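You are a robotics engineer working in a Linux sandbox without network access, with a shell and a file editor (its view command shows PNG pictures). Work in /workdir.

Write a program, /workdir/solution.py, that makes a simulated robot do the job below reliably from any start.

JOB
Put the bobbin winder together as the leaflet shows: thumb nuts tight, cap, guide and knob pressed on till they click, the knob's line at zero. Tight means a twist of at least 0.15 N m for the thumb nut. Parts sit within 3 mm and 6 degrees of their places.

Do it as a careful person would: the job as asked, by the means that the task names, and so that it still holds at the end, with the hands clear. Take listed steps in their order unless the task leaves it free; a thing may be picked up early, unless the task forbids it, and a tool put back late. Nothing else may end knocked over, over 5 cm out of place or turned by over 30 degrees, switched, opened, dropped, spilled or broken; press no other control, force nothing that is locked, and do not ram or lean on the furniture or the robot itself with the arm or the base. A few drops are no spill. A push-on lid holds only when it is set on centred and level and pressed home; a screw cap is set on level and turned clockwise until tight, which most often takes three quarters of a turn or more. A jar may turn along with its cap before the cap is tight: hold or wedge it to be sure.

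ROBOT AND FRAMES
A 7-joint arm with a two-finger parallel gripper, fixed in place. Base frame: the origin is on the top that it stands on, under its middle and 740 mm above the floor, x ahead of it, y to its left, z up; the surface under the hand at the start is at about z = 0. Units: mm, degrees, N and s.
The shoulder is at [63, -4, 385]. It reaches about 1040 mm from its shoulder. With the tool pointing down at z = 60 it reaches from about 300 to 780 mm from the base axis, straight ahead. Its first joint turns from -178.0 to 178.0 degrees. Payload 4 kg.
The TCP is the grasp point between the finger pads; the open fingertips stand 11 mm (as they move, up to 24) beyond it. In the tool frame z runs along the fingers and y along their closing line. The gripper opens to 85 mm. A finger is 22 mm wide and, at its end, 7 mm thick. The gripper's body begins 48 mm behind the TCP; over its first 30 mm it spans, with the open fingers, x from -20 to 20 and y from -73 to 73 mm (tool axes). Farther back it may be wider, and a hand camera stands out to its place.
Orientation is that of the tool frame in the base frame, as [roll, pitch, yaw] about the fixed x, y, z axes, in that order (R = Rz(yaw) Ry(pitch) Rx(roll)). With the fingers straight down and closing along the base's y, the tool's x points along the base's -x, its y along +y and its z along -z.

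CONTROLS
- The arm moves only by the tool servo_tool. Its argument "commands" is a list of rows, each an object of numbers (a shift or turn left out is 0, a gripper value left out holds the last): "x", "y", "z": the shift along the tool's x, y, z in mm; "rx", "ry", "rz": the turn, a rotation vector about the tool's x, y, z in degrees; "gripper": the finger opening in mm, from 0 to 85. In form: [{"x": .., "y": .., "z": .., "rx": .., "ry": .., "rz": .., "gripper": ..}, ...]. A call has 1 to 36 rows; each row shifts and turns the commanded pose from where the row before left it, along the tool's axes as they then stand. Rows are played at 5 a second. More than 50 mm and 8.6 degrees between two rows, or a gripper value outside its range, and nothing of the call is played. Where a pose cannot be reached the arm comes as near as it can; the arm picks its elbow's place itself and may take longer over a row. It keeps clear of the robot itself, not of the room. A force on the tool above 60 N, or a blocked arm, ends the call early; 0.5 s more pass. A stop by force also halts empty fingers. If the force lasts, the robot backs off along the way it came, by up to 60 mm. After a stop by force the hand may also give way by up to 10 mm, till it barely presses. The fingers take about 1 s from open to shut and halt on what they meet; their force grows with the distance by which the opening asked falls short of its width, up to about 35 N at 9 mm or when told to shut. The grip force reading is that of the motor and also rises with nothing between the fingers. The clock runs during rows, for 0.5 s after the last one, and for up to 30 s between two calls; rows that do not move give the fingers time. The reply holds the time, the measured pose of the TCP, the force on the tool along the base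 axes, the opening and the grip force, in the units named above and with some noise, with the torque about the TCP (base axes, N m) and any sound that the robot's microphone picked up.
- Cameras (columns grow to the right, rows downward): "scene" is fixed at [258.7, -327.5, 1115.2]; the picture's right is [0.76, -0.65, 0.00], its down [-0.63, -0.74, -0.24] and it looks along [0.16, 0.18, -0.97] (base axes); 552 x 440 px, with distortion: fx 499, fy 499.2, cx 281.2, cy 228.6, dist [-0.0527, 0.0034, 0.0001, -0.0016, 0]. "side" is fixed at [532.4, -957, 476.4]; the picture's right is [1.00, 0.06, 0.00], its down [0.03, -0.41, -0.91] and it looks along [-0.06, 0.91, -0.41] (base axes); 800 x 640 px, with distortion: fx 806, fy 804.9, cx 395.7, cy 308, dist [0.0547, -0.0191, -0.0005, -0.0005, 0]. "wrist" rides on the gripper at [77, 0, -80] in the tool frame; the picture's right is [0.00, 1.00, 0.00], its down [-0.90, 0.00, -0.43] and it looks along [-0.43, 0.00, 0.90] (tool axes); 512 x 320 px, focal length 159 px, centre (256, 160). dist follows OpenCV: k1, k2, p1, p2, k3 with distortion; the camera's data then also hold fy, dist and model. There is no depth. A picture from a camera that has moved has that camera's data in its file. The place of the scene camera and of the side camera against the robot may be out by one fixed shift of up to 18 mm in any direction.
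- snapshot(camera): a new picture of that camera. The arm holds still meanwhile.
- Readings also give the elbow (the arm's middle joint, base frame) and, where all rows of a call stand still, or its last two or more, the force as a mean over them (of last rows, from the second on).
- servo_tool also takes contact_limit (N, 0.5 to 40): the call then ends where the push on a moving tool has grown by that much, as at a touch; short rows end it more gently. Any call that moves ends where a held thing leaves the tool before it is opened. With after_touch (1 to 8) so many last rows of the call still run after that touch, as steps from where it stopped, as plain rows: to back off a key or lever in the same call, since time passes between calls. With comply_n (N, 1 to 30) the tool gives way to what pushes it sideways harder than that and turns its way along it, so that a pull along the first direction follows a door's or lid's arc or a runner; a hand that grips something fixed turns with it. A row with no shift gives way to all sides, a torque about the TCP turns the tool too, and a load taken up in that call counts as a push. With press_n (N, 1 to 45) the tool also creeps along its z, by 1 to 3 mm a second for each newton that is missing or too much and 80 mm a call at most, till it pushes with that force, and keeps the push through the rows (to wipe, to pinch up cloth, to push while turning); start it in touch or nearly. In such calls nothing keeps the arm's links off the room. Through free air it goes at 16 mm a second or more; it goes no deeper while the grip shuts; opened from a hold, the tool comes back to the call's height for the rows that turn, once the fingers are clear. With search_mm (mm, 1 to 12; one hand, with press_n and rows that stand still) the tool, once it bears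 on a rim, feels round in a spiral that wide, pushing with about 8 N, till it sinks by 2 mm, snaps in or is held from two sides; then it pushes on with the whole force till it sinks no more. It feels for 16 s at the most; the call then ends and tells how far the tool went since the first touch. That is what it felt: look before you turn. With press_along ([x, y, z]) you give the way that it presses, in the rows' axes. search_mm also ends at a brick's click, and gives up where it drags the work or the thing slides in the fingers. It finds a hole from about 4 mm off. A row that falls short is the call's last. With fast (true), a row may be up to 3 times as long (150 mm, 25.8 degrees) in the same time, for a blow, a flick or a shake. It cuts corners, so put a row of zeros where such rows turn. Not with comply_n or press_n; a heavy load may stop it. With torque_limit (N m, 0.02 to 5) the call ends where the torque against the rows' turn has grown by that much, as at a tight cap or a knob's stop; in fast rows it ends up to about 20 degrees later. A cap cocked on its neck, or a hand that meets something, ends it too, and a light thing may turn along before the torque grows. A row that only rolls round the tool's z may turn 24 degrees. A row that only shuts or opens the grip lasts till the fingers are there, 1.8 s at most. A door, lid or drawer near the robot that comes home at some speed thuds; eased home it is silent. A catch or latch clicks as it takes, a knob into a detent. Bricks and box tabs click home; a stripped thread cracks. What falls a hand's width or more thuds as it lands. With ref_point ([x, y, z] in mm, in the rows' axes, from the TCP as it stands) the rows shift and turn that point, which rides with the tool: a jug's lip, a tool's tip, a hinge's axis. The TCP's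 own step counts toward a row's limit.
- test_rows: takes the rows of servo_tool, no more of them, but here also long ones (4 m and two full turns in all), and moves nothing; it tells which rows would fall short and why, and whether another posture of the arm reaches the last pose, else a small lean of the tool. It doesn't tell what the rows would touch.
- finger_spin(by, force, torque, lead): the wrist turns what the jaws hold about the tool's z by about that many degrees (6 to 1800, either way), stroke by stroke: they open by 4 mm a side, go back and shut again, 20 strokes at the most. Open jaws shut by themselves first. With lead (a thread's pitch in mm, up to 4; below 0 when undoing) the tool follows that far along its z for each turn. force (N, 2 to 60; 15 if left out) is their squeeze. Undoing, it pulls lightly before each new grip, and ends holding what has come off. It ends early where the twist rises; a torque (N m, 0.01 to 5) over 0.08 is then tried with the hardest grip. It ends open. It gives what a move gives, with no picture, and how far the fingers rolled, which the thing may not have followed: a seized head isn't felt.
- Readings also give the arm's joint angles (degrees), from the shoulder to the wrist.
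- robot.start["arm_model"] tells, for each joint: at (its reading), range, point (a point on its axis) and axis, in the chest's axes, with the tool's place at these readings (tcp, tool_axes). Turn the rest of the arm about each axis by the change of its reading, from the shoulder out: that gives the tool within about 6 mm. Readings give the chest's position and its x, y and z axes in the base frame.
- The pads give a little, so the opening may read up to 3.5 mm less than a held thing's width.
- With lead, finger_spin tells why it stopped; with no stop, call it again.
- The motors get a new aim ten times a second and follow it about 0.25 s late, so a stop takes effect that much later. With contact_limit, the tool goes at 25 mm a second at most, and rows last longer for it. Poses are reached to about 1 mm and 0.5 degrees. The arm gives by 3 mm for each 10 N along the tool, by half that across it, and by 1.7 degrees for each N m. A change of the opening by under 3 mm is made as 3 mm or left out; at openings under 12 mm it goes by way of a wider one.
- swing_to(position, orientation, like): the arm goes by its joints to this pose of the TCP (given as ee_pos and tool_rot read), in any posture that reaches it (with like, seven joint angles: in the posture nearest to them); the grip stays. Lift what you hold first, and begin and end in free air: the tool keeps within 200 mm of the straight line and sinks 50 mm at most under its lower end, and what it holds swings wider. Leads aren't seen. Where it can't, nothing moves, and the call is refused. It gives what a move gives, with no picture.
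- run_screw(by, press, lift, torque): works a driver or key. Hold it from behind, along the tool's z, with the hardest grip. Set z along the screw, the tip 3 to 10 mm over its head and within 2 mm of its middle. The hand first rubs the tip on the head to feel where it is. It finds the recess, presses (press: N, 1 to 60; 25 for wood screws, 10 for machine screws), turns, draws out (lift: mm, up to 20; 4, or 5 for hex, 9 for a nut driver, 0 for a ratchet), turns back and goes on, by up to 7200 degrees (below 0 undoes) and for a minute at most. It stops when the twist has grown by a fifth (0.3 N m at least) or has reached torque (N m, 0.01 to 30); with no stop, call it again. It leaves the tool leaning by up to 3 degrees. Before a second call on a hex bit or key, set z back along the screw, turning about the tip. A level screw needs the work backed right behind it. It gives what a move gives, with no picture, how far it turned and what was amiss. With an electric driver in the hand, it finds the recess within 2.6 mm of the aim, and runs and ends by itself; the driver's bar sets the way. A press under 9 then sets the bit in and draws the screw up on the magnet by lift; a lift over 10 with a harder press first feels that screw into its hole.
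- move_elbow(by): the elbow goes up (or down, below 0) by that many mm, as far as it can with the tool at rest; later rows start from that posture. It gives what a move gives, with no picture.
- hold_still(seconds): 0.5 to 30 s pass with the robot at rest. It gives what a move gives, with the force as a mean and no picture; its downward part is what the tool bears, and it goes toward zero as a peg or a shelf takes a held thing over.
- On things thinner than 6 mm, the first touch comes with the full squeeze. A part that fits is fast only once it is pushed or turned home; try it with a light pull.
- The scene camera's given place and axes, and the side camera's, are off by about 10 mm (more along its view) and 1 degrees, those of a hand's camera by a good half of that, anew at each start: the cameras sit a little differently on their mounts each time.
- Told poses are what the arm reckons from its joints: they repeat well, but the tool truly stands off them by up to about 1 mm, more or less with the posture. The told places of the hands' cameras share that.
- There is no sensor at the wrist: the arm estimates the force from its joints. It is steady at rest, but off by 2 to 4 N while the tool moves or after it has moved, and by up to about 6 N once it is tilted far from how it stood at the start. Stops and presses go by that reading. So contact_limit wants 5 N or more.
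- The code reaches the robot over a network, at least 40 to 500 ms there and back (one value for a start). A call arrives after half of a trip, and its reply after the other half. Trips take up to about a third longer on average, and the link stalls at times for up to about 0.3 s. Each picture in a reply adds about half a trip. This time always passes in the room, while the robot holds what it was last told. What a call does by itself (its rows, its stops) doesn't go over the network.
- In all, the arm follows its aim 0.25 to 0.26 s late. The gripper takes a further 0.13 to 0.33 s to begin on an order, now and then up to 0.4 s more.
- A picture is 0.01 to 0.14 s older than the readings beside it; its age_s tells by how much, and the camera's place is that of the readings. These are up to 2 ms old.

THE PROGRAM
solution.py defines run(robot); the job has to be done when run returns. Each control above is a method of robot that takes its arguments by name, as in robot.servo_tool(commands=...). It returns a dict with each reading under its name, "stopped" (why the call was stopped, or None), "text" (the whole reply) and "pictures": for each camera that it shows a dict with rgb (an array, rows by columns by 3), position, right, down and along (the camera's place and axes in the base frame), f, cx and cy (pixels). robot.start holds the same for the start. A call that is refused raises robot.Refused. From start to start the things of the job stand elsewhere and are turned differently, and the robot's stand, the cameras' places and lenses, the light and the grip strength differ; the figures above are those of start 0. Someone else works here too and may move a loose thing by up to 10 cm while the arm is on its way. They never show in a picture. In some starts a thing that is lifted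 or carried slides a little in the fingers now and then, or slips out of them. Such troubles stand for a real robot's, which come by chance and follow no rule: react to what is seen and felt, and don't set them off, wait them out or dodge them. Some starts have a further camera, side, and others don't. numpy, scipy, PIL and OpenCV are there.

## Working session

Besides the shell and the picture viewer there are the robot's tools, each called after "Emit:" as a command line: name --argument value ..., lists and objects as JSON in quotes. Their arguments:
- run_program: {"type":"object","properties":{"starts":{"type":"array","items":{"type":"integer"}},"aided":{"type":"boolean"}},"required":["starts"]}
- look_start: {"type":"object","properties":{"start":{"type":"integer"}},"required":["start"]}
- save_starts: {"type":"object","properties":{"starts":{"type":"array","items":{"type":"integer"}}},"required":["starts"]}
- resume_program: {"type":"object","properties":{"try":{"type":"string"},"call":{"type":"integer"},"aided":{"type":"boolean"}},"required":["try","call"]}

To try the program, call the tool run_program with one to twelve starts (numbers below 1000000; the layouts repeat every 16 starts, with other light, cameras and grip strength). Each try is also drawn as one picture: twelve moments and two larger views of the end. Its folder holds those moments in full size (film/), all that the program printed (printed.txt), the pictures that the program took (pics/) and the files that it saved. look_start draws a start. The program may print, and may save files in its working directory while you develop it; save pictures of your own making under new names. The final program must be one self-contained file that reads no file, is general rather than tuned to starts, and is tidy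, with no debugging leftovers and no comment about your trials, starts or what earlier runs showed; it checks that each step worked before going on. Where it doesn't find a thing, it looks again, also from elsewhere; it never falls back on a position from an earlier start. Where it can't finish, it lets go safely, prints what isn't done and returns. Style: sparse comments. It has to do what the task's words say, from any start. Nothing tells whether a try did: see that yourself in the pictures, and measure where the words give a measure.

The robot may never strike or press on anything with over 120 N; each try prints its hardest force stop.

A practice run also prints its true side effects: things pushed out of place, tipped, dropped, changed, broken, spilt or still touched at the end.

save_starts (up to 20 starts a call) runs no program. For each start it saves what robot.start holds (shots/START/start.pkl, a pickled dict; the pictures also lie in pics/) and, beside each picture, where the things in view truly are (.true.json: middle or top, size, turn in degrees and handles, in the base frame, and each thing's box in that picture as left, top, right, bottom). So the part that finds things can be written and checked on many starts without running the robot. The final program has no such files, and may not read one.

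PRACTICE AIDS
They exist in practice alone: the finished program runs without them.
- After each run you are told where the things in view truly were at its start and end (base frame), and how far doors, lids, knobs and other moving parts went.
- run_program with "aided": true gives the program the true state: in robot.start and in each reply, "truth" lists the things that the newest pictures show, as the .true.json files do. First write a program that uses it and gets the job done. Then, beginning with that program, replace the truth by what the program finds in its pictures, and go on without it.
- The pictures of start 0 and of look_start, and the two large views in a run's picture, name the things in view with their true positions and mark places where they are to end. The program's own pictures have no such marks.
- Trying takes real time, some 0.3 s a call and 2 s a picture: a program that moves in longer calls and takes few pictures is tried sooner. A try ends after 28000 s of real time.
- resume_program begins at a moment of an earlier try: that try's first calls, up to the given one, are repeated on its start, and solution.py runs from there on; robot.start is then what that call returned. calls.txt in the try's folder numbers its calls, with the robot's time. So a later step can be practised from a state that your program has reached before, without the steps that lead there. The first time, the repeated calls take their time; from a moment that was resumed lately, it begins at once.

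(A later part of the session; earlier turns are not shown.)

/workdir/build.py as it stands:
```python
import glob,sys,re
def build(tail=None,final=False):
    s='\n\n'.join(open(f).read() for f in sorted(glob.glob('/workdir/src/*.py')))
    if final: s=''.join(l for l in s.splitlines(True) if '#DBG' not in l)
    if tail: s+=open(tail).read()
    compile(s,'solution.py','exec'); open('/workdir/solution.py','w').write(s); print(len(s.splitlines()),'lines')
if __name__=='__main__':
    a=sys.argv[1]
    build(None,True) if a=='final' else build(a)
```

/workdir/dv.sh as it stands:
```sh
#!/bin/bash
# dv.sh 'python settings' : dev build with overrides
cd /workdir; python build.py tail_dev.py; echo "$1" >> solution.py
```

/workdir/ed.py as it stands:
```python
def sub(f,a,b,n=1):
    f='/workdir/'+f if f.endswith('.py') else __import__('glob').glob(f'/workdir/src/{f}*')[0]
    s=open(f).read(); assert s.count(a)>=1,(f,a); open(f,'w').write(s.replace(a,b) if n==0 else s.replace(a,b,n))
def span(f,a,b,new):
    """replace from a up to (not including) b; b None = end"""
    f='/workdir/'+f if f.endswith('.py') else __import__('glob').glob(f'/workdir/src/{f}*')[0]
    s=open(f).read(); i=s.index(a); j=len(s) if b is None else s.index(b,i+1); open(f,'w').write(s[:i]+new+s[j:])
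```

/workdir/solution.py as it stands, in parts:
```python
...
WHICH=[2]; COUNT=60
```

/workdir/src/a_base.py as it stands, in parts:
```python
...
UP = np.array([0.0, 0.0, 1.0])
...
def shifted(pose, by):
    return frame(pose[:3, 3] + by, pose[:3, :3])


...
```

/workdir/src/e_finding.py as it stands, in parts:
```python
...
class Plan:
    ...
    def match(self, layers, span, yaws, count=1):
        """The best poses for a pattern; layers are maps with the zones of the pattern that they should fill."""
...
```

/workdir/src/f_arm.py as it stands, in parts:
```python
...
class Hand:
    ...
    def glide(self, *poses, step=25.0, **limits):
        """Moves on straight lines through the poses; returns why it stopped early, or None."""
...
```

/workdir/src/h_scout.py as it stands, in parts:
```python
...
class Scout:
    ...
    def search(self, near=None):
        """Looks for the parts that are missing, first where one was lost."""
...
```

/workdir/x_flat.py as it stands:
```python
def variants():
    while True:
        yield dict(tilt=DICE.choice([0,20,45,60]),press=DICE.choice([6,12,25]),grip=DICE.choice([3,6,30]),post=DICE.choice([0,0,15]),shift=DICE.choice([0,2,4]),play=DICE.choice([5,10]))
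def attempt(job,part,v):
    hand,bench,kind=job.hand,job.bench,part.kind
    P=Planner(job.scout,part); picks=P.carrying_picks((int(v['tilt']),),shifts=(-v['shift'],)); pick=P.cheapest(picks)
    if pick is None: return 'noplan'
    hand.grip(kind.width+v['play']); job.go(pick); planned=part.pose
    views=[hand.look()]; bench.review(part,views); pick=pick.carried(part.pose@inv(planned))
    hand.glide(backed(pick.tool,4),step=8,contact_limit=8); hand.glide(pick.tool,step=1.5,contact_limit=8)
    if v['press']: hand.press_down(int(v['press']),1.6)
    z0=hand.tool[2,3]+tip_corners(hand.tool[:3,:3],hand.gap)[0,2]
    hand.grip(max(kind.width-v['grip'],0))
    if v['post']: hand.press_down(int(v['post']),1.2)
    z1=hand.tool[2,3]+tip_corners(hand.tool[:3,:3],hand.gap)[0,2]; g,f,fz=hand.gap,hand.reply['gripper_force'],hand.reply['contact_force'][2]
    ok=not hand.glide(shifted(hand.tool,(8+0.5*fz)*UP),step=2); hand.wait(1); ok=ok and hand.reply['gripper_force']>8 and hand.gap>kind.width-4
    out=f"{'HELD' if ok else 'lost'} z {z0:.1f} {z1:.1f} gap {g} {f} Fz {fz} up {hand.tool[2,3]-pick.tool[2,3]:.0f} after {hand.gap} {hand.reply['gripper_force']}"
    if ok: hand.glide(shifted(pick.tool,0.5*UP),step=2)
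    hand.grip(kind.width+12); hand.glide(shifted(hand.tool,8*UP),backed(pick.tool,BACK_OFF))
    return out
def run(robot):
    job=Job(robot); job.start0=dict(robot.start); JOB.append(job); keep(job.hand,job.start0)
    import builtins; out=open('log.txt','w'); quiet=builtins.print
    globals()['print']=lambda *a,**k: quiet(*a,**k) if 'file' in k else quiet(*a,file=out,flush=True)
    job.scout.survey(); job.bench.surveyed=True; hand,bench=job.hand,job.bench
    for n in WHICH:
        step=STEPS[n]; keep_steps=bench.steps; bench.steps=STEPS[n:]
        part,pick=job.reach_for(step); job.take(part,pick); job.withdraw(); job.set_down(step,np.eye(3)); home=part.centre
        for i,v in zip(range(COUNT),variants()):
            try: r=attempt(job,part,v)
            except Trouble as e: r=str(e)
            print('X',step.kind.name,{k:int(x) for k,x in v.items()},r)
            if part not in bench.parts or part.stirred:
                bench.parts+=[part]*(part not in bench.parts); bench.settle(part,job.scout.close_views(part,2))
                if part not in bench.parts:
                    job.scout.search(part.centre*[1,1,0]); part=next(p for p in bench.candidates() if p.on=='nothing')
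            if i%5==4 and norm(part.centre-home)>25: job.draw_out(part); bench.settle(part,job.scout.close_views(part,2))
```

```bash
cd /workdir && cat > xs.py <<'EOF'
import sys,glob,re,collections
R=[]
for f in glob.glob(f'runs/{sys.argv[1]}*/log.txt'):
    for l in open(f):
        m=re.match(r'X (\w+) (\{.*\}) (HELD|lost)(.*)',l)
        if m: v=eval(m[2]); v['kind']=m[1]; R.append((v,m[3]=='HELD',m[4]))
for k in R[0][0]:
    print(k,{x:f"{sum(ok for v,ok,_ in R if v[k]==x)}/{sum(1 for v,ok,_ in R if v[k]==x)}" for x in sorted({v[k] for v,_,_ in R})})
for a,b in eval(sys.argv[2]) if len(sys.argv)>2 else []:
    for x in sorted({v[a] for v,_,_ in R}): print(a,x,b,{y:f"{sum(ok for v,ok,_ in R if (v[a],v[b])==(x,y))}/{sum(1 for v,ok,_ in R if (v[a],v[b])==(x,y))}" for y in sorted({v[b] for v,_,_ in R})})
for held in (1,0): print(held,[re.search(r'z \S+ (\S+) gap (\S+)',t).groups() for v,ok,t in R if ok==held][:14])
EOF
python xs.py 025 "[('tilt','press'),('tilt','shift'),('tilt','grip')]"
```

```text
tilt {0: '8/20', 20: '1/15', 45: '10/22', 60: '4/9'}
press {6: '6/19', 12: '7/27', 25: '10/20'}
grip {3: '7/24', 6: '8/22', 30: '8/20'}
post {0: '14/42', 15: '9/24'}
shift {0: '11/22', 2: '9/22', 4: '3/22'}
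play {5: '11/33', 10: '12/33'}
kind {'disc': '23/66'}
tilt 0 press {6: '1/4', 12: '3/10', 25: '4/6'}
tilt 20 press {6: '1/5', 12: '0/6', 25: '0/4'}
tilt 45 press {6: '4/8', 12: '3/8', 25: '3/6'}
tilt 60 press {6: '0/2', 12: '1/3', 25: '3/4'}
tilt 0 shift {0: '0/6', 2: '6/6', 4: '2/8'}
tilt 20 shift {0: '0/4', 2: '0/3', 4: '1/8'}
tilt 45 shift {0: '8/9', 2: '2/10', 4: '0/3'}
tilt 60 shift {0: '3/3', 2: '1/3', 4: '0/3'}
tilt 0 grip {3: '3/9', 6: '1/6', 30: '4/5'}
tilt 20 grip {3: '1/5', 6: '0/3', 30: '0/7'}
tilt 45 grip {3: '2/7', 6: '4/9', 30: '4/6'}
tilt 60 grip {3: '1/3', 6: '3/4', 30: '0/2'}
1 [('-0.5', '30.0'), ('-0.5', '30.0'), ('-0.5', '29.5'), ('-0.0', '28.8'), ('-0.3', '30.1'), ('-0.2', '28.8'), ('-0.2', '28.8'), ('-0.3', '28.8'), ('0.0', '28.8'), ('-0.1', '28.8'), ('-0.5', '28.8'), ('-0.1', '28.8'), ('-0.5', '28.8'), ('-0.1', '28.8')]
0 [('-0.6', '30.0'), ('-0.4', '28.4'), ('-0.6', '22.4'), ('-0.6', '26.7'), ('-0.6', '0.0'), ('-0.7', '27.6'), ('-0.3', '28.8'), ('2.0', '0.0'), ('0.2', '28.5'), ('0.1', '26.7'), ('2.2', '20.5'), ('2.3', '28.5'), ('-0.1', '28.8'), ('-0.5', '37.5')]
```

```bash
cd /workdir && python - <<'EOF'
from ed import *
sub('x_flat.py',"tilt=DICE.choice([0,20,45,60]),press=DICE.choice([6,12,25]),grip=DICE.choice([3,6,30]),post=DICE.choice([0,0,15]),shift=DICE.choice([0,2,4]),play=DICE.choice([5,10])","tilt=DICE.choice([-40,0,35,45,55]),press=DICE.choice([5,10,20]),grip=DICE.choice([5,30]),post=0,shift=DICE.choice([-2,-1,0,1]),play=8")
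sub('x_flat.py',"            try: r=attempt","            last=part.centre*[1,1,0]\n            try: r=attempt")
sub('x_flat.py',"job.scout.search(part.centre*[1,1,0])","job.scout.search(last)")
sub('x_flat.py',"(8+0.5*fz)*UP),step=2)","(8+0.5*fz)*UP),step=2); hand.glide(shifted(hand.tool,[0,30,10]),hand.tool,step=30)")
sub('x_flat.py',"for n in WHICH:","for n in [WHICH[int(robot.start['ee_pos'][0]>435.45 and robot.start['ee_pos'][0]<435.55)]]:")
EOF
./dv.sh "$(cat x_flat.py)
WHICH=[2,1]; COUNT=70"
```

```text
2387 lines
```

Emit:
run_program --starts '[0,5,9]' --aided true

```text
start 0: the program ran to its end; ended at 2120 s after 1195 calls; force stops 0; side effects: none; picture: runs/026_start0/film.png
truly, at the start (base frame, mm): winder housing middle [469.0, -42.0, 58.0], turned -60.0 degrees; tension base middle [259.0, 50.0, 5.0], turned 10.0 degrees; felt washer middle [308.0, 298.0, 26.0], turned -48.0 degrees; tension disc middle [268.0, 343.0, 26.0], turned -48.0 degrees; tension disc middle [348.0, 254.0, 26.0], turned -48.0 degrees; felt washer middle [388.0, 210.0, 26.0], turned -48.0 degrees; tension spring middle [93.0, 229.0, 8.0], turned -38.0 degrees; stop lever middle [390.0, -186.0, 5.0], turned 74.0 degrees; drive collar middle [645.0, -422.0, 5.0], turned 98.0 degrees; empty bobbin middle [566.0, -261.0, 6.0], turned -62.0 degrees; felt pad middle [216.0, -55.0, 5.0], turned -105.0 degrees; cone holder middle [227.0, 459.0, 21.0], turned -94.0 degrees; quilting thread cone middle [195.0, 274.0, 50.0], turned 43.0 degrees; square mast middle [234.0, 380.0, 89.0], turned -48.0 degrees; eyelet bar middle [643.0, -13.0, 14.0], turned -55.0 degrees; thumb nut middle [237.0, 193.0, 7.0], turned 100.0 degrees
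truly, at the end (base frame, mm): winder housing middle [469.0, -42.0, 58.0], turned -60.0 degrees; tension base middle [259.0, 50.0, 5.0], turned 10.0 degrees; felt washer middle [308.0, 298.0, 26.0], turned -48.0 degrees; tension disc middle [268.0, 343.0, 26.0], turned -48.0 degrees; tension disc middle [348.0, 254.0, 26.0], turned -48.0 degrees; felt washer middle [331.0, 438.0, 2.0], turned 59.0 degrees; tension spring middle [93.0, 229.0, 8.0], turned -38.0 degrees; stop lever middle [390.0, -186.0, 5.0], turned 74.0 degrees; drive collar middle [645.0, -422.0, 5.0], turned 98.0 degrees; empty bobbin middle [566.0, -261.0, 6.0], turned -62.0 degrees; felt pad middle [216.0, -55.0, 5.0], turned -105.0 degrees; cone holder middle [227.0, 459.0, 21.0], turned -94.0 degrees; quilting thread cone middle [195.0, 274.0, 50.0], turned 43.0 degrees; square mast middle [234.0, 380.0, 89.0], turned -48.0 degrees; eyelet bar middle [643.0, -13.0, 14.0], turned -55.0 degrees; thumb nut middle [237.0, 193.0, 7.0], turned 100.0 degrees

start 5: the program ran to its end; ended at 2183 s after 1224 calls; force stops 0; side effects: none; picture: runs/026_start5/film.png
truly, at the start (base frame, mm): winder housing middle [486.0, -62.0, 58.0], turned 124.0 degrees; tension base middle [426.0, 157.0, 5.0], turned 66.0 degrees; felt washer middle [269.0, 282.0, 26.0], turned -44.0 degrees; tension disc middle [226.0, 323.0, 26.0], turned -44.0 degrees; tension disc middle [313.0, 240.0, 26.0], turned -44.0 degrees; felt washer middle [356.0, 199.0, 26.0], turned -44.0 degrees; tension spring middle [383.0, 279.0, 8.0], turned 18.0 degrees; stop lever middle [509.0, -380.0, 5.0], turned 86.0 degrees; drive collar middle [599.0, 19.0, 5.0], turned -77.0 degrees; empty bobbin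 middle [374.0, -335.0, 6.0], turned -115.0 degrees; felt pad middle [323.0, 96.0, 5.0], turned 55.0 degrees; cone holder middle [232.0, 219.0, 21.0], turned -173.0 degrees; quilting thread cone middle [26.0, 325.0, 50.0], turned 19.0 degrees; square mast middle [190.0, 358.0, 89.0], turned -44.0 degrees; eyelet bar middle [727.0, -200.0, 14.0], turned 109.0 degrees; thumb nut middle [178.0, 74.0, 7.0], turned -49.0 degrees
truly, at the end (base frame, mm): winder housing middle [486.0, -62.0, 58.0], turned 124.0 degrees; tension base middle [426.0, 157.0, 5.0], turned 66.0 degrees; felt washer middle [269.0, 282.0, 26.0], turned -44.0 degrees; tension disc middle [226.0, 323.0, 26.0], turned -44.0 degrees; tension disc middle [333.0, 387.0, 2.0], turned -59.0 degrees; felt washer middle [356.0, 199.0, 26.0], turned -44.0 degrees; tension spring middle [383.0, 279.0, 8.0], turned 18.0 degrees; stop lever middle [509.0, -380.0, 5.0], turned 86.0 degrees; drive collar middle [599.0, 19.0, 5.0], turned -77.0 degrees; empty bobbin middle [374.0, -335.0, 6.0], turned -115.0 degrees; felt pad middle [323.0, 96.0, 5.0], turned 55.0 degrees; cone holder middle [232.0, 219.0, 21.0], turned -173.0 degrees; quilting thread cone middle [26.0, 325.0, 50.0], turned 19.0 degrees; square mast middle [190.0, 358.0, 89.0], turned -44.0 degrees; eyelet bar middle [727.0, -200.0, 14.0], turned 109.0 degrees; thumb nut middle [178.0, 74.0, 7.0], turned -49.0 degrees

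start 9: the program ran to its end; ended at 2318 s after 1124 calls; force stops 0; side effects: none; picture: runs/026_start9/film.png
truly, at the start (base frame, mm): winder housing middle [414.0, -39.0, 58.0], turned -45.0 degrees; tension base middle [513.0, 45.0, 5.0], turned 130.0 degrees; felt washer middle [289.0, 266.0, 26.0], turned -46.0 degrees; tension disc middle [247.0, 309.0, 26.0], turned -46.0 degrees; tension disc middle [331.0, 223.0, 26.0], turned -46.0 degrees; felt washer middle [373.0, 180.0, 26.0], turned -46.0 degrees; tension spring middle [224.0, -106.0, 8.0], turned 36.0 degrees; stop lever middle [308.0, -172.0, 5.0], turned 160.0 degrees; drive collar middle [603.0, -50.0, 5.0], turned 133.0 degrees; empty bobbin middle [499.0, -198.0, 6.0], turned -128.0 degrees; felt pad middle [397.0, 302.0, 5.0], turned 148.0 degrees; cone holder middle [286.0, 114.0, 21.0], turned -157.0 degrees; quilting thread cone middle [173.0, 255.0, 50.0], turned -21.0 degrees; square mast middle [213.0, 345.0, 89.0], turned -46.0 degrees; eyelet bar middle [769.0, -310.0, 14.0], turned 66.0 degrees; thumb nut middle [201.0, -47.0, 7.0], turned -170.0 degrees
truly, at the end (base frame, mm): winder housing middle [414.0, -39.0, 58.0], turned -45.0 degrees; tension base middle [513.0, 45.0, 5.0], turned 130.0 degrees; felt washer middle [289.0, 266.0, 26.0], turned -46.0 degrees; tension disc middle [247.0, 309.0, 26.0], turned -46.0 degrees; tension disc middle [322.0, 460.0, 2.0], turned 15.0 degrees; felt washer middle [373.0, 180.0, 26.0], turned -46.0 degrees; tension spring middle [224.0, -106.0, 8.0], turned 36.0 degrees; stop lever middle [308.0, -172.0, 5.0], turned 160.0 degrees; drive collar middle [603.0, -50.0, 5.0], turned 133.0 degrees;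 empty bobbin middle [499.0, -198.0, 6.0], turned -128.0 degrees; felt pad middle [397.0, 302.0, 5.0], turned 148.0 degrees; cone holder middle [286.0, 114.0, 21.0], turned -157.0 degrees; quilting thread cone middle [173.0, 255.0, 50.0], turned -21.0 degrees; square mast middle [213.0, 345.0, 89.0], turned -46.0 degrees; eyelet bar middle [769.0, -310.0, 14.0], turned 66.0 degrees; thumb nut middle [201.0, -47.0, 7.0], turned -170.0 degrees
```

```bash
cd /workdir; python xs.py 026 "[('tilt','press'),('tilt','shift'),('tilt','grip'),('kind','tilt')]"
```

```text
tilt {-40: '26/35', 0: '20/36', 35: '42/47', 45: '30/44', 55: '30/40'}
press {5: '42/63', 10: '60/79', 20: '46/60'}
grip {5: '74/102', 30: '74/100'}
post {0: '148/202'}
shift {-2: '37/49', -1: '37/55', 0: '40/52', 1: '34/46'}
play {8: '148/202'}
kind {'disc': '81/135', 'washer': '67/67'}
tilt -40 press {5: '7/10', 10: '12/13', 20: '7/12'}
tilt 0 press {5: '8/17', 10: '8/13', 20: '4/6'}
tilt 35 press {5: '12/15', 10: '14/15', 20: '16/17'}
tilt 45 press {5: '7/10', 10: '14/20', 20: '9/14'}
tilt 55 press {5: '8/11', 10: '12/18', 20: '10/11'}
tilt -40 shift {-2: '7/11', -1: '6/9', 0: '7/8', 1: '6/7'}
tilt 0 shift {-2: '5/8', -1: '8/14', 0: '4/9', 1: '3/5'}
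tilt 35 shift {-2: '10/10', -1: '9/11', 0: '14/15', 1: '9/11'}
tilt 45 shift {-2: '7/12', -1: '8/12', 0: '7/9', 1: '8/11'}
tilt 55 shift {-2: '8/8', -1: '6/9', 0: '8/11', 1: '8/12'}
tilt -40 grip {5: '11/15', 30: '15/20'}
tilt 0 grip {5: '10/19', 30: '10/17'}
tilt 35 grip {5: '20/24', 30: '22/23'}
tilt 45 grip {5: '14/20', 30: '16/24'}
tilt 55 grip {5: '19/24', 30: '11/16'}
kind disc tilt {-40: '17/26', 0: '10/26', 35: '23/28', 45: '13/27', 55: '18/28'}
kind washer tilt {-40: '9/9', 0: '10/10', 35: '19/19', 45: '17/17', 55: '12/12'}
1 [('-0.3', '24.8'), ('-0.2', '24.5'), ('-0.2', '24.8'), ('-0.2', '22.0'), ('-0.1', '24.8'), ('-0.3', '24.5'), ('-0.3', '23.9'), ('-0.2', '23.9'), ('-0.1', '24.5'), ('0.1', '23.9'), ('-0.2', '23.9'), ('-0.1', '23.9'), ('-0.3', '23.9'), ('-0.4', '23.9')]
0 [('-0.3', '28.1'), ('2.2', '23.8'), ('-0.4', '27.7'), ('2.0', '0.0'), ('2.0', '0.0'), ('-0.1', '28.5'), ('2.0', '0.0'), ('1.9', '0.0'), ('-0.4', '29.2'), ('2.1', '0.0'), ('-0.8', '28.9'), ('-0.8', '30.0'), ('-0.8', '30.0'), ('-0.6', '29.6')]
```

```bash
cd /workdir && ls && wc -l src/* && cat build.py && cat dv.sh && cat tail_dev.py
```

```text
__pycache__
ba.py
ba0.pkl
build.py
ck.py
dev.py
dg.py
dv.sh
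e1.py
e2.py
e3.py
e4.py
e5.py
e6.py
ed.py
fake.py
fl.py
inhand.py
lg.sh
mont.py
off.py
pics
rc.py
resume.txt
runs
shots
show.py
sl.py
solution.py
src
src_old1
src_old2
src_old3
src_old4
src_old5
start0
sv.pkl
t1.py
t10.py
t11.py
t12.py
t13.py
t14.py
t15.py
t16.py
t17.py
t18.py
t19.py
t2.py
t20.py
t21.py
t22.py
t23.py
t24.py
t25.py
t26.py
t27.py
t28.py
t29.py
t3.py
t30.py
t31.py
t32.py
t33.py
t34.py
t35.py
t36.py
t37.py
t38.py
t4.py
t5.py
t6.py
t7.py
t8.py
t9.py
tail_dev.py
tail_survey.py
tc.sh
tr.py
v
x_flat.py
x_ref.py
x_survey.py
x_thin.py
xl.py
xs.py
    81 src/a_base.py
   130 src/b_shapes.py
   136 src/c_models.py
   237 src/d_vision.py
   297 src/e_finding.py
   318 src/f_arm.py
   251 src/g_bench.py
   177 src/h_scout.py
   255 src/i_grasps.py
   406 src/j_job.py
  2288 total
import glob,sys,re
def build(tail=None,final=False):
    s='\n\n'.join(open(f).read() for f in sorted(glob.glob('/workdir/src/*.py')))
    if final: s=''.join(l for l in s.splitlines(True) if '#DBG' not in l)
    if tail: s+=open(tail).read()
    compile(s,'solution.py','exec'); open('/workdir/solution.py','w').write(s); print(len(s.splitlines()),'lines')
if __name__=='__main__':
    a=sys.argv[1]
    build(None,True) if a=='final' else build(a)
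#!/bin/bash
# dv.sh 'python settings' : dev build with overrides
cd /workdir; python build.py tail_dev.py; echo "$1" >> solution.py


import pickle,os,glob,time,traceback
np.set_printoptions(precision=2,suppress=True,linewidth=200)
AIM_ERROR=0.0; TRIES=14
DROP_P=0.0; DROP_KINDS=None; SKIP=True; DICE=np.random.default_rng(); DROPPED=set()
def maybe_drop(hand,joints):
    if not hand.holding or not JOB: return
    n=len(STEPS)-len(JOB[0].bench.steps); kind=STEPS[n].kind
    if n in DROPPED or DROP_KINDS and kind.name not in DROP_KINDS or DICE.random()>DROP_P: return
    DROPPED.add(n); q=hand.joints+(joints-hand.joints)*DICE.uniform(0.02,0.8); hand.swing(q)
    way=hand.arm.forward(joints[None])[0][0][:3,3]-hand.tool[:3,3]; way=way/norm(way)*min(12,norm(way)/5)
    rows=rows_through([shifted(hand.tool,way*i) for i in range(5)]); rows[0]['gripper']=float(min(85,hand.gap+8))
    print('   DROP',kind.name,'from',hand.holding.pose[:3,3].round()); hand.holding=None
    hand.call('servo_tool',commands=rows); raise Lost('dropped on purpose')
LOG=[]; JOB=[]; CALLS=open('trace.txt','w')
def trace(hand,name,a):
    r=hand.reply; extra={k:v for k,v in a.items() if k not in('commands','position','orientation','like')}
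    head=[l for l in r['text'].splitlines() if not l.startswith(('time:','ee_pos','tool_rot','contact_force','moment','finger_gap','gripper_force','joint angles','elbow','chest','joints allow','mean force','stopped'))]
    print(r['time'],name,len(a.get('commands',[])),extra,r['ee_pos'],'F',r['contact_force'],'M',r['moment'],'gap',r['finger_gap'],r['gripper_force'],str(r['stopped'])[:90],head,np.round(hand.joints).astype(int).tolist() if name=='swing_to' else '',file=CALLS,flush=True)
NAMES=dict(base='tension base',washer='felt washer',disc='tension disc',spring='tension spring',nut='thumb nut',collar='drive collar',bobbin='empty bobbin',lever='stop lever',pad='felt pad',holder='cone holder',cone='quilting thread cone',mast='square mast',bar='eyelet bar',cap='cap',guide='guide',knob='knob')
def truth_of(job,kind,pose):
    th=LOG[-1]['truth'] or []
    if isinstance(th,dict): th=th.get('things',[])
    c=apply(pose,kind.shape.middle); L=[t for t in th if NAMES[kind.name] in t['name'] and 'centre' in t and norm(np.subtract(t['centre'],c))<30]
    if not L: return ''
    t=min(L,key=lambda t:norm(np.subtract(t['centre'],c)))
    return f"T{(job.hand.tool[:3,:3].T@np.subtract(t['centre'],c)).round(1)} tilt {t['tilt']}/{lean_of(pose):.0f}"
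def keep(hand,reply):
    j=JOB[0]; picture=reply['pictures']['wrist']
    LOG.append(dict(truth=reply.get('truth'),taken=None if j.grasp is None else j.grasp.taken,picture=picture,tool=hand.tool,gap=hand.gap,time=hand.reply['time'],step=len(STEPS)-len(j.bench.steps),hold=None if j.grasp is None else j.grasp.hold))
def state_of(job):
    b=job.bench
    return dict(start=job.start0,time=job.hand.reply['time'],mount=job.hand.mount,camera=job.hand.camera,joints=job.hand.joints,tool=job.hand.tool,wood=job.hand.wood,home=job.scout.home,outline=b.outline,housing=b.housing,leaflet=b.leaflet,rack=b.rack,
      parts=[({k.name:v for k,v in p.options.items()},p.on,p.kind.name,p.fast) for p in b.parts],mounted=[(k.name,p) for k,p in b.mounted],done=len(STEPS)-len(b.steps))
def checkpoint(job):
    job.hand.wait(); s=state_of(job); pickle.dump(s,open(f"state_{s['time']:07.1f}.pkl",'wb'))
def restore(robot):
    t=robot.start['time']; folder=open('/workdir/resume.txt').read().strip()
    f=min(glob.glob(f'/workdir/runs/{folder}/state_*.pkl'),key=lambda f:abs(float(f[-11:-4])-t)); s=pickle.load(open(f,'rb')); print('resume',f,t)
    class R: start=s['start']
    job=Job(R); h,b=job.hand,job.bench; h.robot=robot; h.note(robot.start); h.aim=h.tool; h.mount=s['mount']; h.view.pose=h.view.told@h.mount; job.start0=s['start']
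    fill(job,s); return job
def fill(job,s):
    b=job.bench; b.outline,b.housing,b.leaflet,b.rack=s['outline'],s['housing'],s['leaflet'],s['rack']
    for o,r,n,fast in s['parts']:
        p=Part({KINDS[k]:v for k,v in o.items()},r); p.kind=KINDS[n]; p.fast=fast; b.parts.append(p)
    b.mounted=[(KINDS[k],p) for k,p in s['mounted']]; b.steps=STEPS[s['done']:]; b.surveyed=True
def run(robot):
    if robot.start['time']>0: job=restore(robot)
    else: job=Job(robot); job.start0=dict(robot.start)
    JOB.append(job); keep(job.hand,job.start0)
    import builtins; out=open('log.txt','w'); quiet=builtins.print
    def both(*a,**k):
        if 'file' in k: return quiet(*a,**k)
        quiet(*a,file=out,flush=True)
        if not str(a[0]).startswith('   ') and (not LOUD or 0): pass
    LOUD=False; globals()['print']=both
    while job.bench.steps:
        try: job.assemble()
        except Trouble as e:
            s=job.bench.steps[0]; print('END',e); quiet('END',s.kind.name,e)
            if not SKIP or not job.bench.surveyed: break
            job.retire(); n=len(STEPS)-len(job.bench.steps)
            b=job.bench
            while b.steps and np.allclose(b.steps[0].seat[:2,3],s.seat[:2,3]):
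                p=b.share_out()[0]; b.steps.pop(0)
                if p: b.parts.remove(p); b.mounted.append((p.kind,inv(b.housing)@p.pose))
        except Exception: print(traceback.format_exc()); quiet(traceback.format_exc()[-600:]); break
    job.retire()
    quiet('left',len(job.bench.steps),'cpu',round(time.process_time()))
    pickle.dump((LOG,state_of(job)),open('views.pkl','wb'))
DRAG_P=0.0; DRAGGED=set()
_reach=Job.reach_for
def reach_for(self,step):
    n=len(self.bench.steps); c=self.bench.candidates()
    if c and c[0].on=='nothing' and n in {len(STEPS)-d for d in DROPPED} and n not in DRAGGED and DICE.random()<DRAG_P:
        DRAGGED.add(n); part=c[0]; self.bench.settle(part,self.scout.close_views(part,3))
        if part in self.bench.parts: print('   DRAGTEST',part.kind.name,part.centre.round(),lean_of(part.pose).round()); self.draw_out(part)
    return _reach(self,step)
Job.reach_for=reach_for
```

```bash
cd /workdir && sed -n 1,520p src/j_job.py
```

```text
# ---------------------------------------------------------------- the work

SQUASH = 10.0
TRIES = 24


class Grasp:
    """A part between the fingers; hold is its pose in the tool's frame."""

    def __init__(self, hand, part, hold, width):
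        self.hand, self.part, self.kind, self.width = hand, part, part.kind, width
        self.shape = part.kind.shape
        if part.kind.soft and width > 0.8 * part.kind.width:
            self.shape, hold = SQUEEZED_PAD, hold @ frame(yaw=heading(hold[1]) - 90)
        self.hold = self.taken = hold

    @property
    def pose(self):
        return self.hand.tool @ self.hold

    def has_gone(self, stopped):
        if self.kind.soft:
            return self.hand.reply['gripper_force'] < 1
        return 'left the tool' in str(stopped) or self.hand.gap < 0.5 * self.width

    def measure(self, view):
        """Finds how the part now sits: as it was taken, unless its outline is no longer there.

        One picture tells little about distance, so a part that has slid is sought along gravity.
        """
        kind, shape, tool = self.kind, self.shape, view.tool
        before = tool @ self.taken
        sight = apply(before, kind.centre) - view.eye
        across = np.cross(tool[:3, 1], sight) / norm(sight)
        down = np.cross(tool[:3, 1], np.cross(tool[:3, 1], UP))
        slide = down / norm(down) if abs(down @ across) > 0.3 else across
        pivot = np.clip(apply(inv(self.taken), [0, 0, fingertip(self.width) - 4]), *kind.core_range)

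        def fitted(pose, way, swing):
            axes = np.c_[way, tool[:3, 1], np.cross(way, tool[:3, 1])]
            pose = refine([view], shape, pose, (0.7, 0.5, 0.1, 0.2, swing, 0.3), axes=axes, pivot=pivot)[0]
            return pose, outer_agreement(view, shape, pose)

        pose, quality = fitted(before, across, 0.3)
        hinge = frame(apply(before, pivot), tool[:3, :3])
        shifts = np.arange(-12, 14.1, 0.7)[:, None] * slide
        swung = [best_shift([view], shape, hinge @ frame(rotation=turn([0, angle, 0])) @ inv(hinge) @ before, shifts)
                 for angle in range(-32, 33, 4)]
        fits = [fitted(guess, slide, 2) for guess, _ in sorted(swung, key=lambda guess: -guess[1])[:4]]
        fits.append(fitted(best_shift([view], shape, before, shifts)[0], slide, 0.3))
        slid, better = max(fits, key=lambda fit: fit[1] - 0.015 * min(apart(before, fit[0])[1], 10))
        off = lambda p: np.r_[(apply(p, pivot) - apply(before, pivot)) @ tool[:3, :3], turn_of(inv(tool) @ p @ inv(self.taken))[1]].round(1)  #DBG
        print('   measure', round(quality, 2), off(pose), '|', round(better, 2), off(slid), 'SLID' * bool(quality < 0.5 and better > 0.6 and better > quality + 0.25), truth_of(JOB[0], kind, before))  #DBG
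        if quality < 0.5 and better > 0.6 and better > quality + 0.25:
            pose, quality, self.taken = slid, better, inv(tool) @ slid
        if kind.period and not kind.square:
            pose = refine([view], shape, pose, (0, 0, 0, 0, 0, 5), axes=pose[:3, :3])[0]
        self.hold = inv(tool) @ pose
        if kind.soft and quality * colour_match(view, kind, pose) < 0.1:
            raise Lost('the part is no longer seen between the fingers')
        return quality


class Job:
    """Takes the parts one by one and fits them."""

    def __init__(self, robot):
        self.hand, self.bench = Hand(robot), Bench()
        self.scout = Scout(self.hand, self.bench)
        self.grasp, self.way_out, self.opening = None, [], 85.0

    def go(self, move):
        """Swings to where a move begins."""
        load = self.grasp and (self.grasp.kind.shape, self.grasp.hold)
        try:
            self.hand.travel(move.there[0][0], move.joints, self.scout.space(), load)
        except NoWay:
            self.scout.dead_ends.append(move.tool)
            raise

    def withdraw(self):
        way, self.way_out = self.way_out, []
        if way:
            self.hand.glide(*between(self.hand.aim, way[0], 10, np.inf)[:2], *way)

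    def plan(self, part, method, *arguments):
        plans = (method(Planner(self.scout, part, fine), *arguments) for fine in (False, True))
        return next(filter(None, plans), None)

    def reach_for(self, step):
        """Brings the open hand over a part for this step; returns the part and how to take it."""
        hand, bench = self.hand, self.bench
        for attempt in range(6):
            if not bench.candidates():
                raise Trouble('it is not where it was seen')
            plans = ((part, self.plan(part, Planner.pick, step)) for part in bench.candidates())
            part, pick = next((plan for plan in plans if plan[1]), (bench.candidates()[0], None))
            planned = part.pose
            if pick is None and attempt and part.on == 'nothing' and not part.stirred:
                self.draw_out(part)
            if pick is None or part.stirred:
                views = self.scout.close_views(part, 3)
                (bench.settle if part.on == 'nothing' else bench.review)(part, views)
                bench.scan(views)
                continue
            print(step.kind.name, 't', hand.reply['time'], part.on, part.centre.round(), 'lean', lean_of(part.pose).round(), 'tilt', np.degrees(np.arcsin(pick.tool[2, 0])).round(), 'cost', round(pick.cost, 1), 'stage' * (pick.stance is not None))  #DBG
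            hand.grip(pick.opening)
            self.go(pick)
            views = [hand.look()]
            bench.review(part, views)
            bench.scan(views)
            if part in bench.candidates() and not part.stirred:
                if np.less(apart(planned, part.pose, part.kind.centre), (8, 12)).all():
                    return part, pick.carried(part.pose @ inv(planned))
        raise Trouble('there is no way to take it')

    def draw_out(self, part):
        """Drags a part away from what keeps the fingers from it."""
        hand, move = self.hand, self.plan(part, Planner.drag)
        print('   drag', move and (move.back[0][1] - move.tool)[:3, 3].round(), move and move.tool[2, :3].round(2))  #DBG
        if move is None:
            return
        hand.grip(0)
        self.go(move)
        start, end, clear = move.back[0]
        self.way_out, self.opening, part.stirred = [move.there[0][0]], 0, True
        hand.glide(backed(start, 8), step=5, contact_limit=8)
        if apart(hand.tool, start)[0] < 10:
            hand.glide(start, step=1.5, contact_limit=6)
            hand.press_down(7, 0.6)
            rows = rows_through([start, *between(start, end, 3, 6)])
            hand.call('servo_tool', commands=rows, press_n=7, press_along=(-start[2, :3]).tolist())
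            part.put(shifted(part.pose, 0.8 * (end - start)[:3, 3]), 'nothing')
            self.way_out = [shifted(hand.tool, 8 * UP), clear]
        self.withdraw()
        hand.grip(60)

    def take(self, part, pick):
        hand, kind, planned = self.hand, part.kind, part.pose
        self.way_out, self.opening = [pick.there[0][0]], pick.opening
        part.misses += 1
        self.scout.dead_ends.append(pick.tool)
        views = [hand.view]
        if hand.glide(backed(pick.tool, BACK_OFF - 10), backed(pick.tool, 4), step=5, contact_limit=8):
            raise Trouble('the fingers met something')
        views.append(hand.look())
        others = self.bench.things(part)
        score, pose = judge(views, kind, planned, others, (2, 2, 0.6, 0, 0, 4))
        near = refine(views[1:], kind.shape, pose, (0.3, 0.3, 0, 0, 0, 0), others)[1]
        print('   near', round(near, 2), (pose[:3, 3] - planned[:3, 3]).round(1), pose[2, 3].round(1), truth_of(self, kind, pose))  #DBG
        if near < 0.3 and part.misses < 3:
            raise Trouble('the part has moved')
        if not kind.flips and part.on == 'nothing' and part.misses < 3:
            part.stirred = judge(views, kind, kind.flipped(pose), others)[0] > score + 0.08
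            if part.stirred:
                raise Trouble('the part lies the other way round')
        pick = pick.carried(pose @ inv(planned))
        hand.glide(pick.tool, step=1.5, contact_limit=8)
        # The fingers ride over a thin ring that lies flat, unless they are held down.
        if part.flat:
            hand.press_down(8, 1.6)
        hand.grip(pick.width - SQUASH if kind.soft else pick.width - 5 if part.flat else 0)
        hold = inv(hand.tool) @ pick.pose
        if not -3.8 - SQUASH * kind.soft < hand.gap - pick.width < 3 or hand.reply['gripper_force'] < 3 and not kind.soft:
            raise Trouble('the part is not between the fingers')
        part.misses -= 1
        part.put(pick.pose, 'hand')
        self.grasp = Grasp(hand, part, shifted(hold, [0, -apply(hold, kind.shape.middle)[1], 0]), pick.width)
        hand.holding, self.way_out = self.grasp, pick.back[0][1:]

    def let_go(self, pose, on):
        hand = self.hand
        self.grasp.part.put(pose, on)
        self.grasp, self.way_out = None, [backed(hand.tool, BACK_OFF)]
        hand.grip(self.opening)
        self.withdraw()

    def set_down(self, step, stance):
        hand, grasp = self.hand, self.grasp
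        place = self.plan(grasp.part, Planner.staging, step, grasp.hold, grasp.width, stance)
        if place is None:
            raise Trouble('there is no place to set it down')
        self.go(place)
        grasp.measure(hand.look())
        self.opening = place.opening
        hand.glide(shifted(place.pose, 8 * UP) @ inv(grasp.hold), step=5, contact_limit=8)
        hand.glide(shifted(place.pose, -2 * UP) @ inv(grasp.hold), step=1, contact_limit=6)
        grasp.part.stirred = stance[2, 2] < 0.7 or lean_of(grasp.part.pose) > 10
        self.let_go(grasp.kind.resting(place.pose[:3, :3], apply(grasp.pose, grasp.kind.centre) * [1, 1, 0]), 'nothing')

    def sight(self, step):
        """Measures the held part and its seat in one picture; returns the pose of the seat."""
        view, grasp, bench = self.hand.look(), self.grasp, self.bench
        grasp.measure(view)
        held = [(grasp.kind.shape, grasp.pose)]
        bench.track_housing([view], held)
        return bench.housing @ step.seat

    def hover(self, step):
        """Brings the held part over its pin; returns the move that fits it."""
        grasp = self.grasp
        for _ in range(4):
            hold, housing = grasp.hold, self.bench.housing
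            place = self.plan(grasp.part, Planner.fitting, step, hold, grasp.width)
            if place is None:
                break
            try:
                self.go(place)
            except NoWay:
                continue
            self.sight(step)
            changes = np.array([apart(hold, grasp.hold), apart(housing, self.bench.housing)])
            if (changes < [4, 5]).all():
                return place
        raise Trouble('the part cannot be fitted as it is held')

    def height(self):
        """How high the foot of the held part is over that of the housing."""
        return self.grasp.pose[2, 3] - self.bench.housing[2, 3]

    def in_line(self, step, pose, height):
        """The pose on the step's pin, at this height, that is turned most like the given one."""
        seat, period = self.bench.housing @ step.seat, step.kind.period
        yaw = heading((inv(seat) @ pose)[:, 0])
        return seat @ frame((height - step.height) * UP, yaw=round(yaw / period) * period if period else yaw)

    def lower(self, height, step, force):
        return self.hand.glide(shifted(self.hand.aim, (height - self.height()) * UP), step=step, contact_limit=force)

    def thread(self, step):
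        """Gets the held part on to its pin, or into its socket; returns how low the fingers may take it."""
        hand, grasp, kind = self.hand, self.grasp, step.kind
        place = self.hover(step)
        lowest = step.height + (inv(self.bench.housing @ step.seat) @ place.pose)[2, 3]
        self.opening = place.opening

        def at(height):
            return self.in_line(step, place.pose, height) @ frame(yaw=twist) @ inv(grasp.hold)

        for twist in np.array([0, 2.5, -2.5, 0, 5, -5]) * kind.square:
            hand.glide(at(step.entry + 9), step=5, contact_limit=8)
            self.sight(step)
            self.way_out = [at(step.entry + HOVER)]
            err = turn([0, 0, np.random.rand() * 360]) @ [AIM_ERROR, 0, 0]; at0 = at; at = lambda h: shifted(at0(h), err)  #DBG
            hand.glide(at(step.entry + 6), at(step.entry + 3), step=3, contact_limit=8)
            stopped = hand.glide(at(step.threaded - 1.5), step=1.5, contact_limit=6)
            at = at0  #DBG
            print('   enter', twist, 'BLOCKED' * bool(stopped), round(self.height() - step.entry, 1), 'off', (inv(self.bench.housing @ step.seat) @ grasp.pose)[:2, 3].round(1), 'F', hand.reply['contact_force'])  #DBG
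            if kind.soft and self.height() < step.entry - 1.5:
                return lowest
            if self.height() > max(step.threaded, step.entry - 5) and not kind.soft:
                hand.press_down(8, 1, search_mm=4)
                print('   felt', round(self.height() - step.entry, 1), 'off', (inv(self.bench.housing @ step.seat) @ grasp.pose)[:2, 3].round(1), hand.reply['stopped'], hand.reply['text'].splitlines()[-2:])  #DBG
            if self.height() < step.threaded + 0.5:
                return lowest
            hand.glide(shifted(hand.tool, (step.entry + 9 - self.height()) * UP), step=4)
        raise Trouble('the part does not go on')

    def seat(self, step, lowest):
        """Takes a threaded part down as far as it goes freely."""
        if step.kind.soft:
            # Squeezed felt binds on the pin; eased, it slides down by itself.
            self.hand.grip(self.grasp.width - 6.5)
            self.lower(max(self.height() - 8, lowest), 2, 8)
            return False
        if self.height() > lowest + 4:
            self.lower(lowest + 3, 4, 10)
        if self.height() > lowest + 5:
            self.hand.press_down(10, 1, search_mm=2)
        if self.height() > lowest:
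            self.lower(lowest - 1, 1, 6)
        quality = self.grasp.measure(self.hand.look())
        off = (inv(self.bench.housing @ step.seat) @ self.grasp.pose)[:3, 3]
        print('   down', round(self.height(), 1), 'want', round(lowest, 1), off.round(1), round(quality, 2))  #DBG
        return abs(self.height() - lowest) < 2.5 and norm(off[:2]) < 3 and quality > 0.35

    def press_home(self, step):
        """Presses the held part on till it clicks."""
        hand, part = self.hand, self.grasp.part
        for force in (20, 30, 40):
            if not hand.clicked and not part.fast:
                hand.press_down(force, 3)
                print('   press', force, hand.clicked, self.grasp.pose[2, 3].round(1))  #DBG
        part.fast |= hand.clicked
        hand.glide(shifted(hand.tool, 0.08 * max(hand.reply['contact_force'][2], 0) * UP), step=1)

    def tighten(self):
        """Spins the held nut down till it takes the twist."""
        hand, part = self.hand, self.grasp.part
        hand.holding = None
        for _ in range(6):
            stopped = hand.call('finger_spin', by=900, force=15, torque=0.25, lead=1.0)
            print('   spun', stopped, hand.tool[:3, 3], [l for l in hand.reply['text'].splitlines() if 'rolled' in l])  #DBG
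            if stopped:
                part.fast = 'torque asked' in stopped
                return

    def inspect(self, part, step):
        """Finds how a part sits that was left on its pin."""
        bench, part.stirred = self.bench, True
        views = [self.hand.look()]
        bench.track_housing(views)
        score, pose = bench.on_pin(part, views)
        if score < 0.45 or not (part.fast or step.fit == 'screw'):
            views += self.scout.close_views(part, 2)
            score, pose = bench.on_pin(part, views)
        if score < (0.2 if part.fast else 0.4):
            bench.parts.remove(part)
            raise Trouble('the part is not on its pin')
        part.put(pose, 'pin')
        part.stirred = False

    def advance(self, step):
        """Takes the part for this step and brings it one stage on."""
        hand = self.hand
        part, pick = self.reach_for(step)
        on_pin, hand.clicked, lowest = part.on == 'pin', False, step.height
        self.take(part, pick)
        if not on_pin:
            if hand.glide(self.way_out[0], step=4, contact_limit=15):
                raise Trouble('the part does not come away')
            self.withdraw()
            self.grasp.measure(hand.look())
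            self.scout.dead_ends.pop()
            if pick.stance is not None:
                return self.set_down(step, pick.stance)
            lowest = self.thread(step)
        elif step.fit != 'screw':
            hand.glide(self.in_line(step, self.grasp.pose, self.height()) @ inv(self.grasp.hold), torque_limit=0.6)
        if step.fit == 'loose':
            part.fast = self.seat(step, lowest)
        elif step.fit == 'click':
            self.press_home(step)
        elif on_pin:
            self.tighten()
        else:
            self.lower(step.entry - 8, 1, 6)
        self.let_go(part.pose if step.fit == 'screw' and on_pin else self.grasp.pose, 'pin')
        self.inspect(part, step)

    def recover(self, trouble):
        """Gets the hand empty and into free air."""
        hand, bench, grasp = self.hand, self.bench, self.grasp
        if isinstance(trouble, Lost):
            bench.parts.remove(grasp.part)
            self.grasp, below = None, grasp.pose[:3, 3] * [1, 1, 0]
            self.withdraw()
            hand.grip(60)
            hand.wait(2)
            bench.scan([hand.look()])
            self.scout.search(below)
        elif grasp:
            self.withdraw()
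            self.set_down(bench.steps[0], np.eye(3) if grasp.pose[2, 2] > 0.7 else grasp.pose[:3, :3])
            grasp.part.stirred = True
        else:
            hand.grip(self.opening)
            self.withdraw()

    def do_next(self):
        trouble, searches = None, 0
        for _ in range(TRIES):
            checkpoint(self) if trouble is None else None  #DBG
            try:
                if trouble:
                    trouble = self.recover(trouble)
                elif self.bench.candidates():
                    self.advance(self.bench.steps[0])
                elif (searches := searches + 1) < 6:
                    self.scout.search()
            except Trouble as error:
                print('   TROUBLE', self.hand.reply['time'], error)  #DBG
                trouble = error
            if not trouble and self.bench.tick_off():
                return
        raise trouble or Trouble('it does not go home' if self.bench.candidates() else 'it was not found')

    def assemble(self):
        if not self.bench.surveyed:
            self.scout.survey()
            self.scout.search()
            self.bench.surveyed = True
        while self.bench.steps:
            self.do_next()

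    def retire(self):
        """Puts down what may still be held and takes the hand clear."""
        hand = self.hand
        hand.holding = None
        if self.grasp:
            hand.glide(shifted(hand.tool, -self.grasp.pose[2, 3] * UP), step=5, contact_limit=6)
            self.let_go(self.grasp.pose, 'nothing')
        hand.grip(self.opening)
        self.withdraw()
        hand.glide(shifted(hand.tool, 60 * UP), step=10, contact_limit=10)


def run(robot):
    job = Job(robot)
    try:
        job.assemble()
    except (Trouble, robot.Refused) as trouble:
        print(f'Stopped: {trouble}.')
    job.retire()
    left = [step.kind.name for step in job.bench.steps]
    print(f'Not done: {", ".join(left)}.' if left else 'The bobbin winder is assembled.')
```

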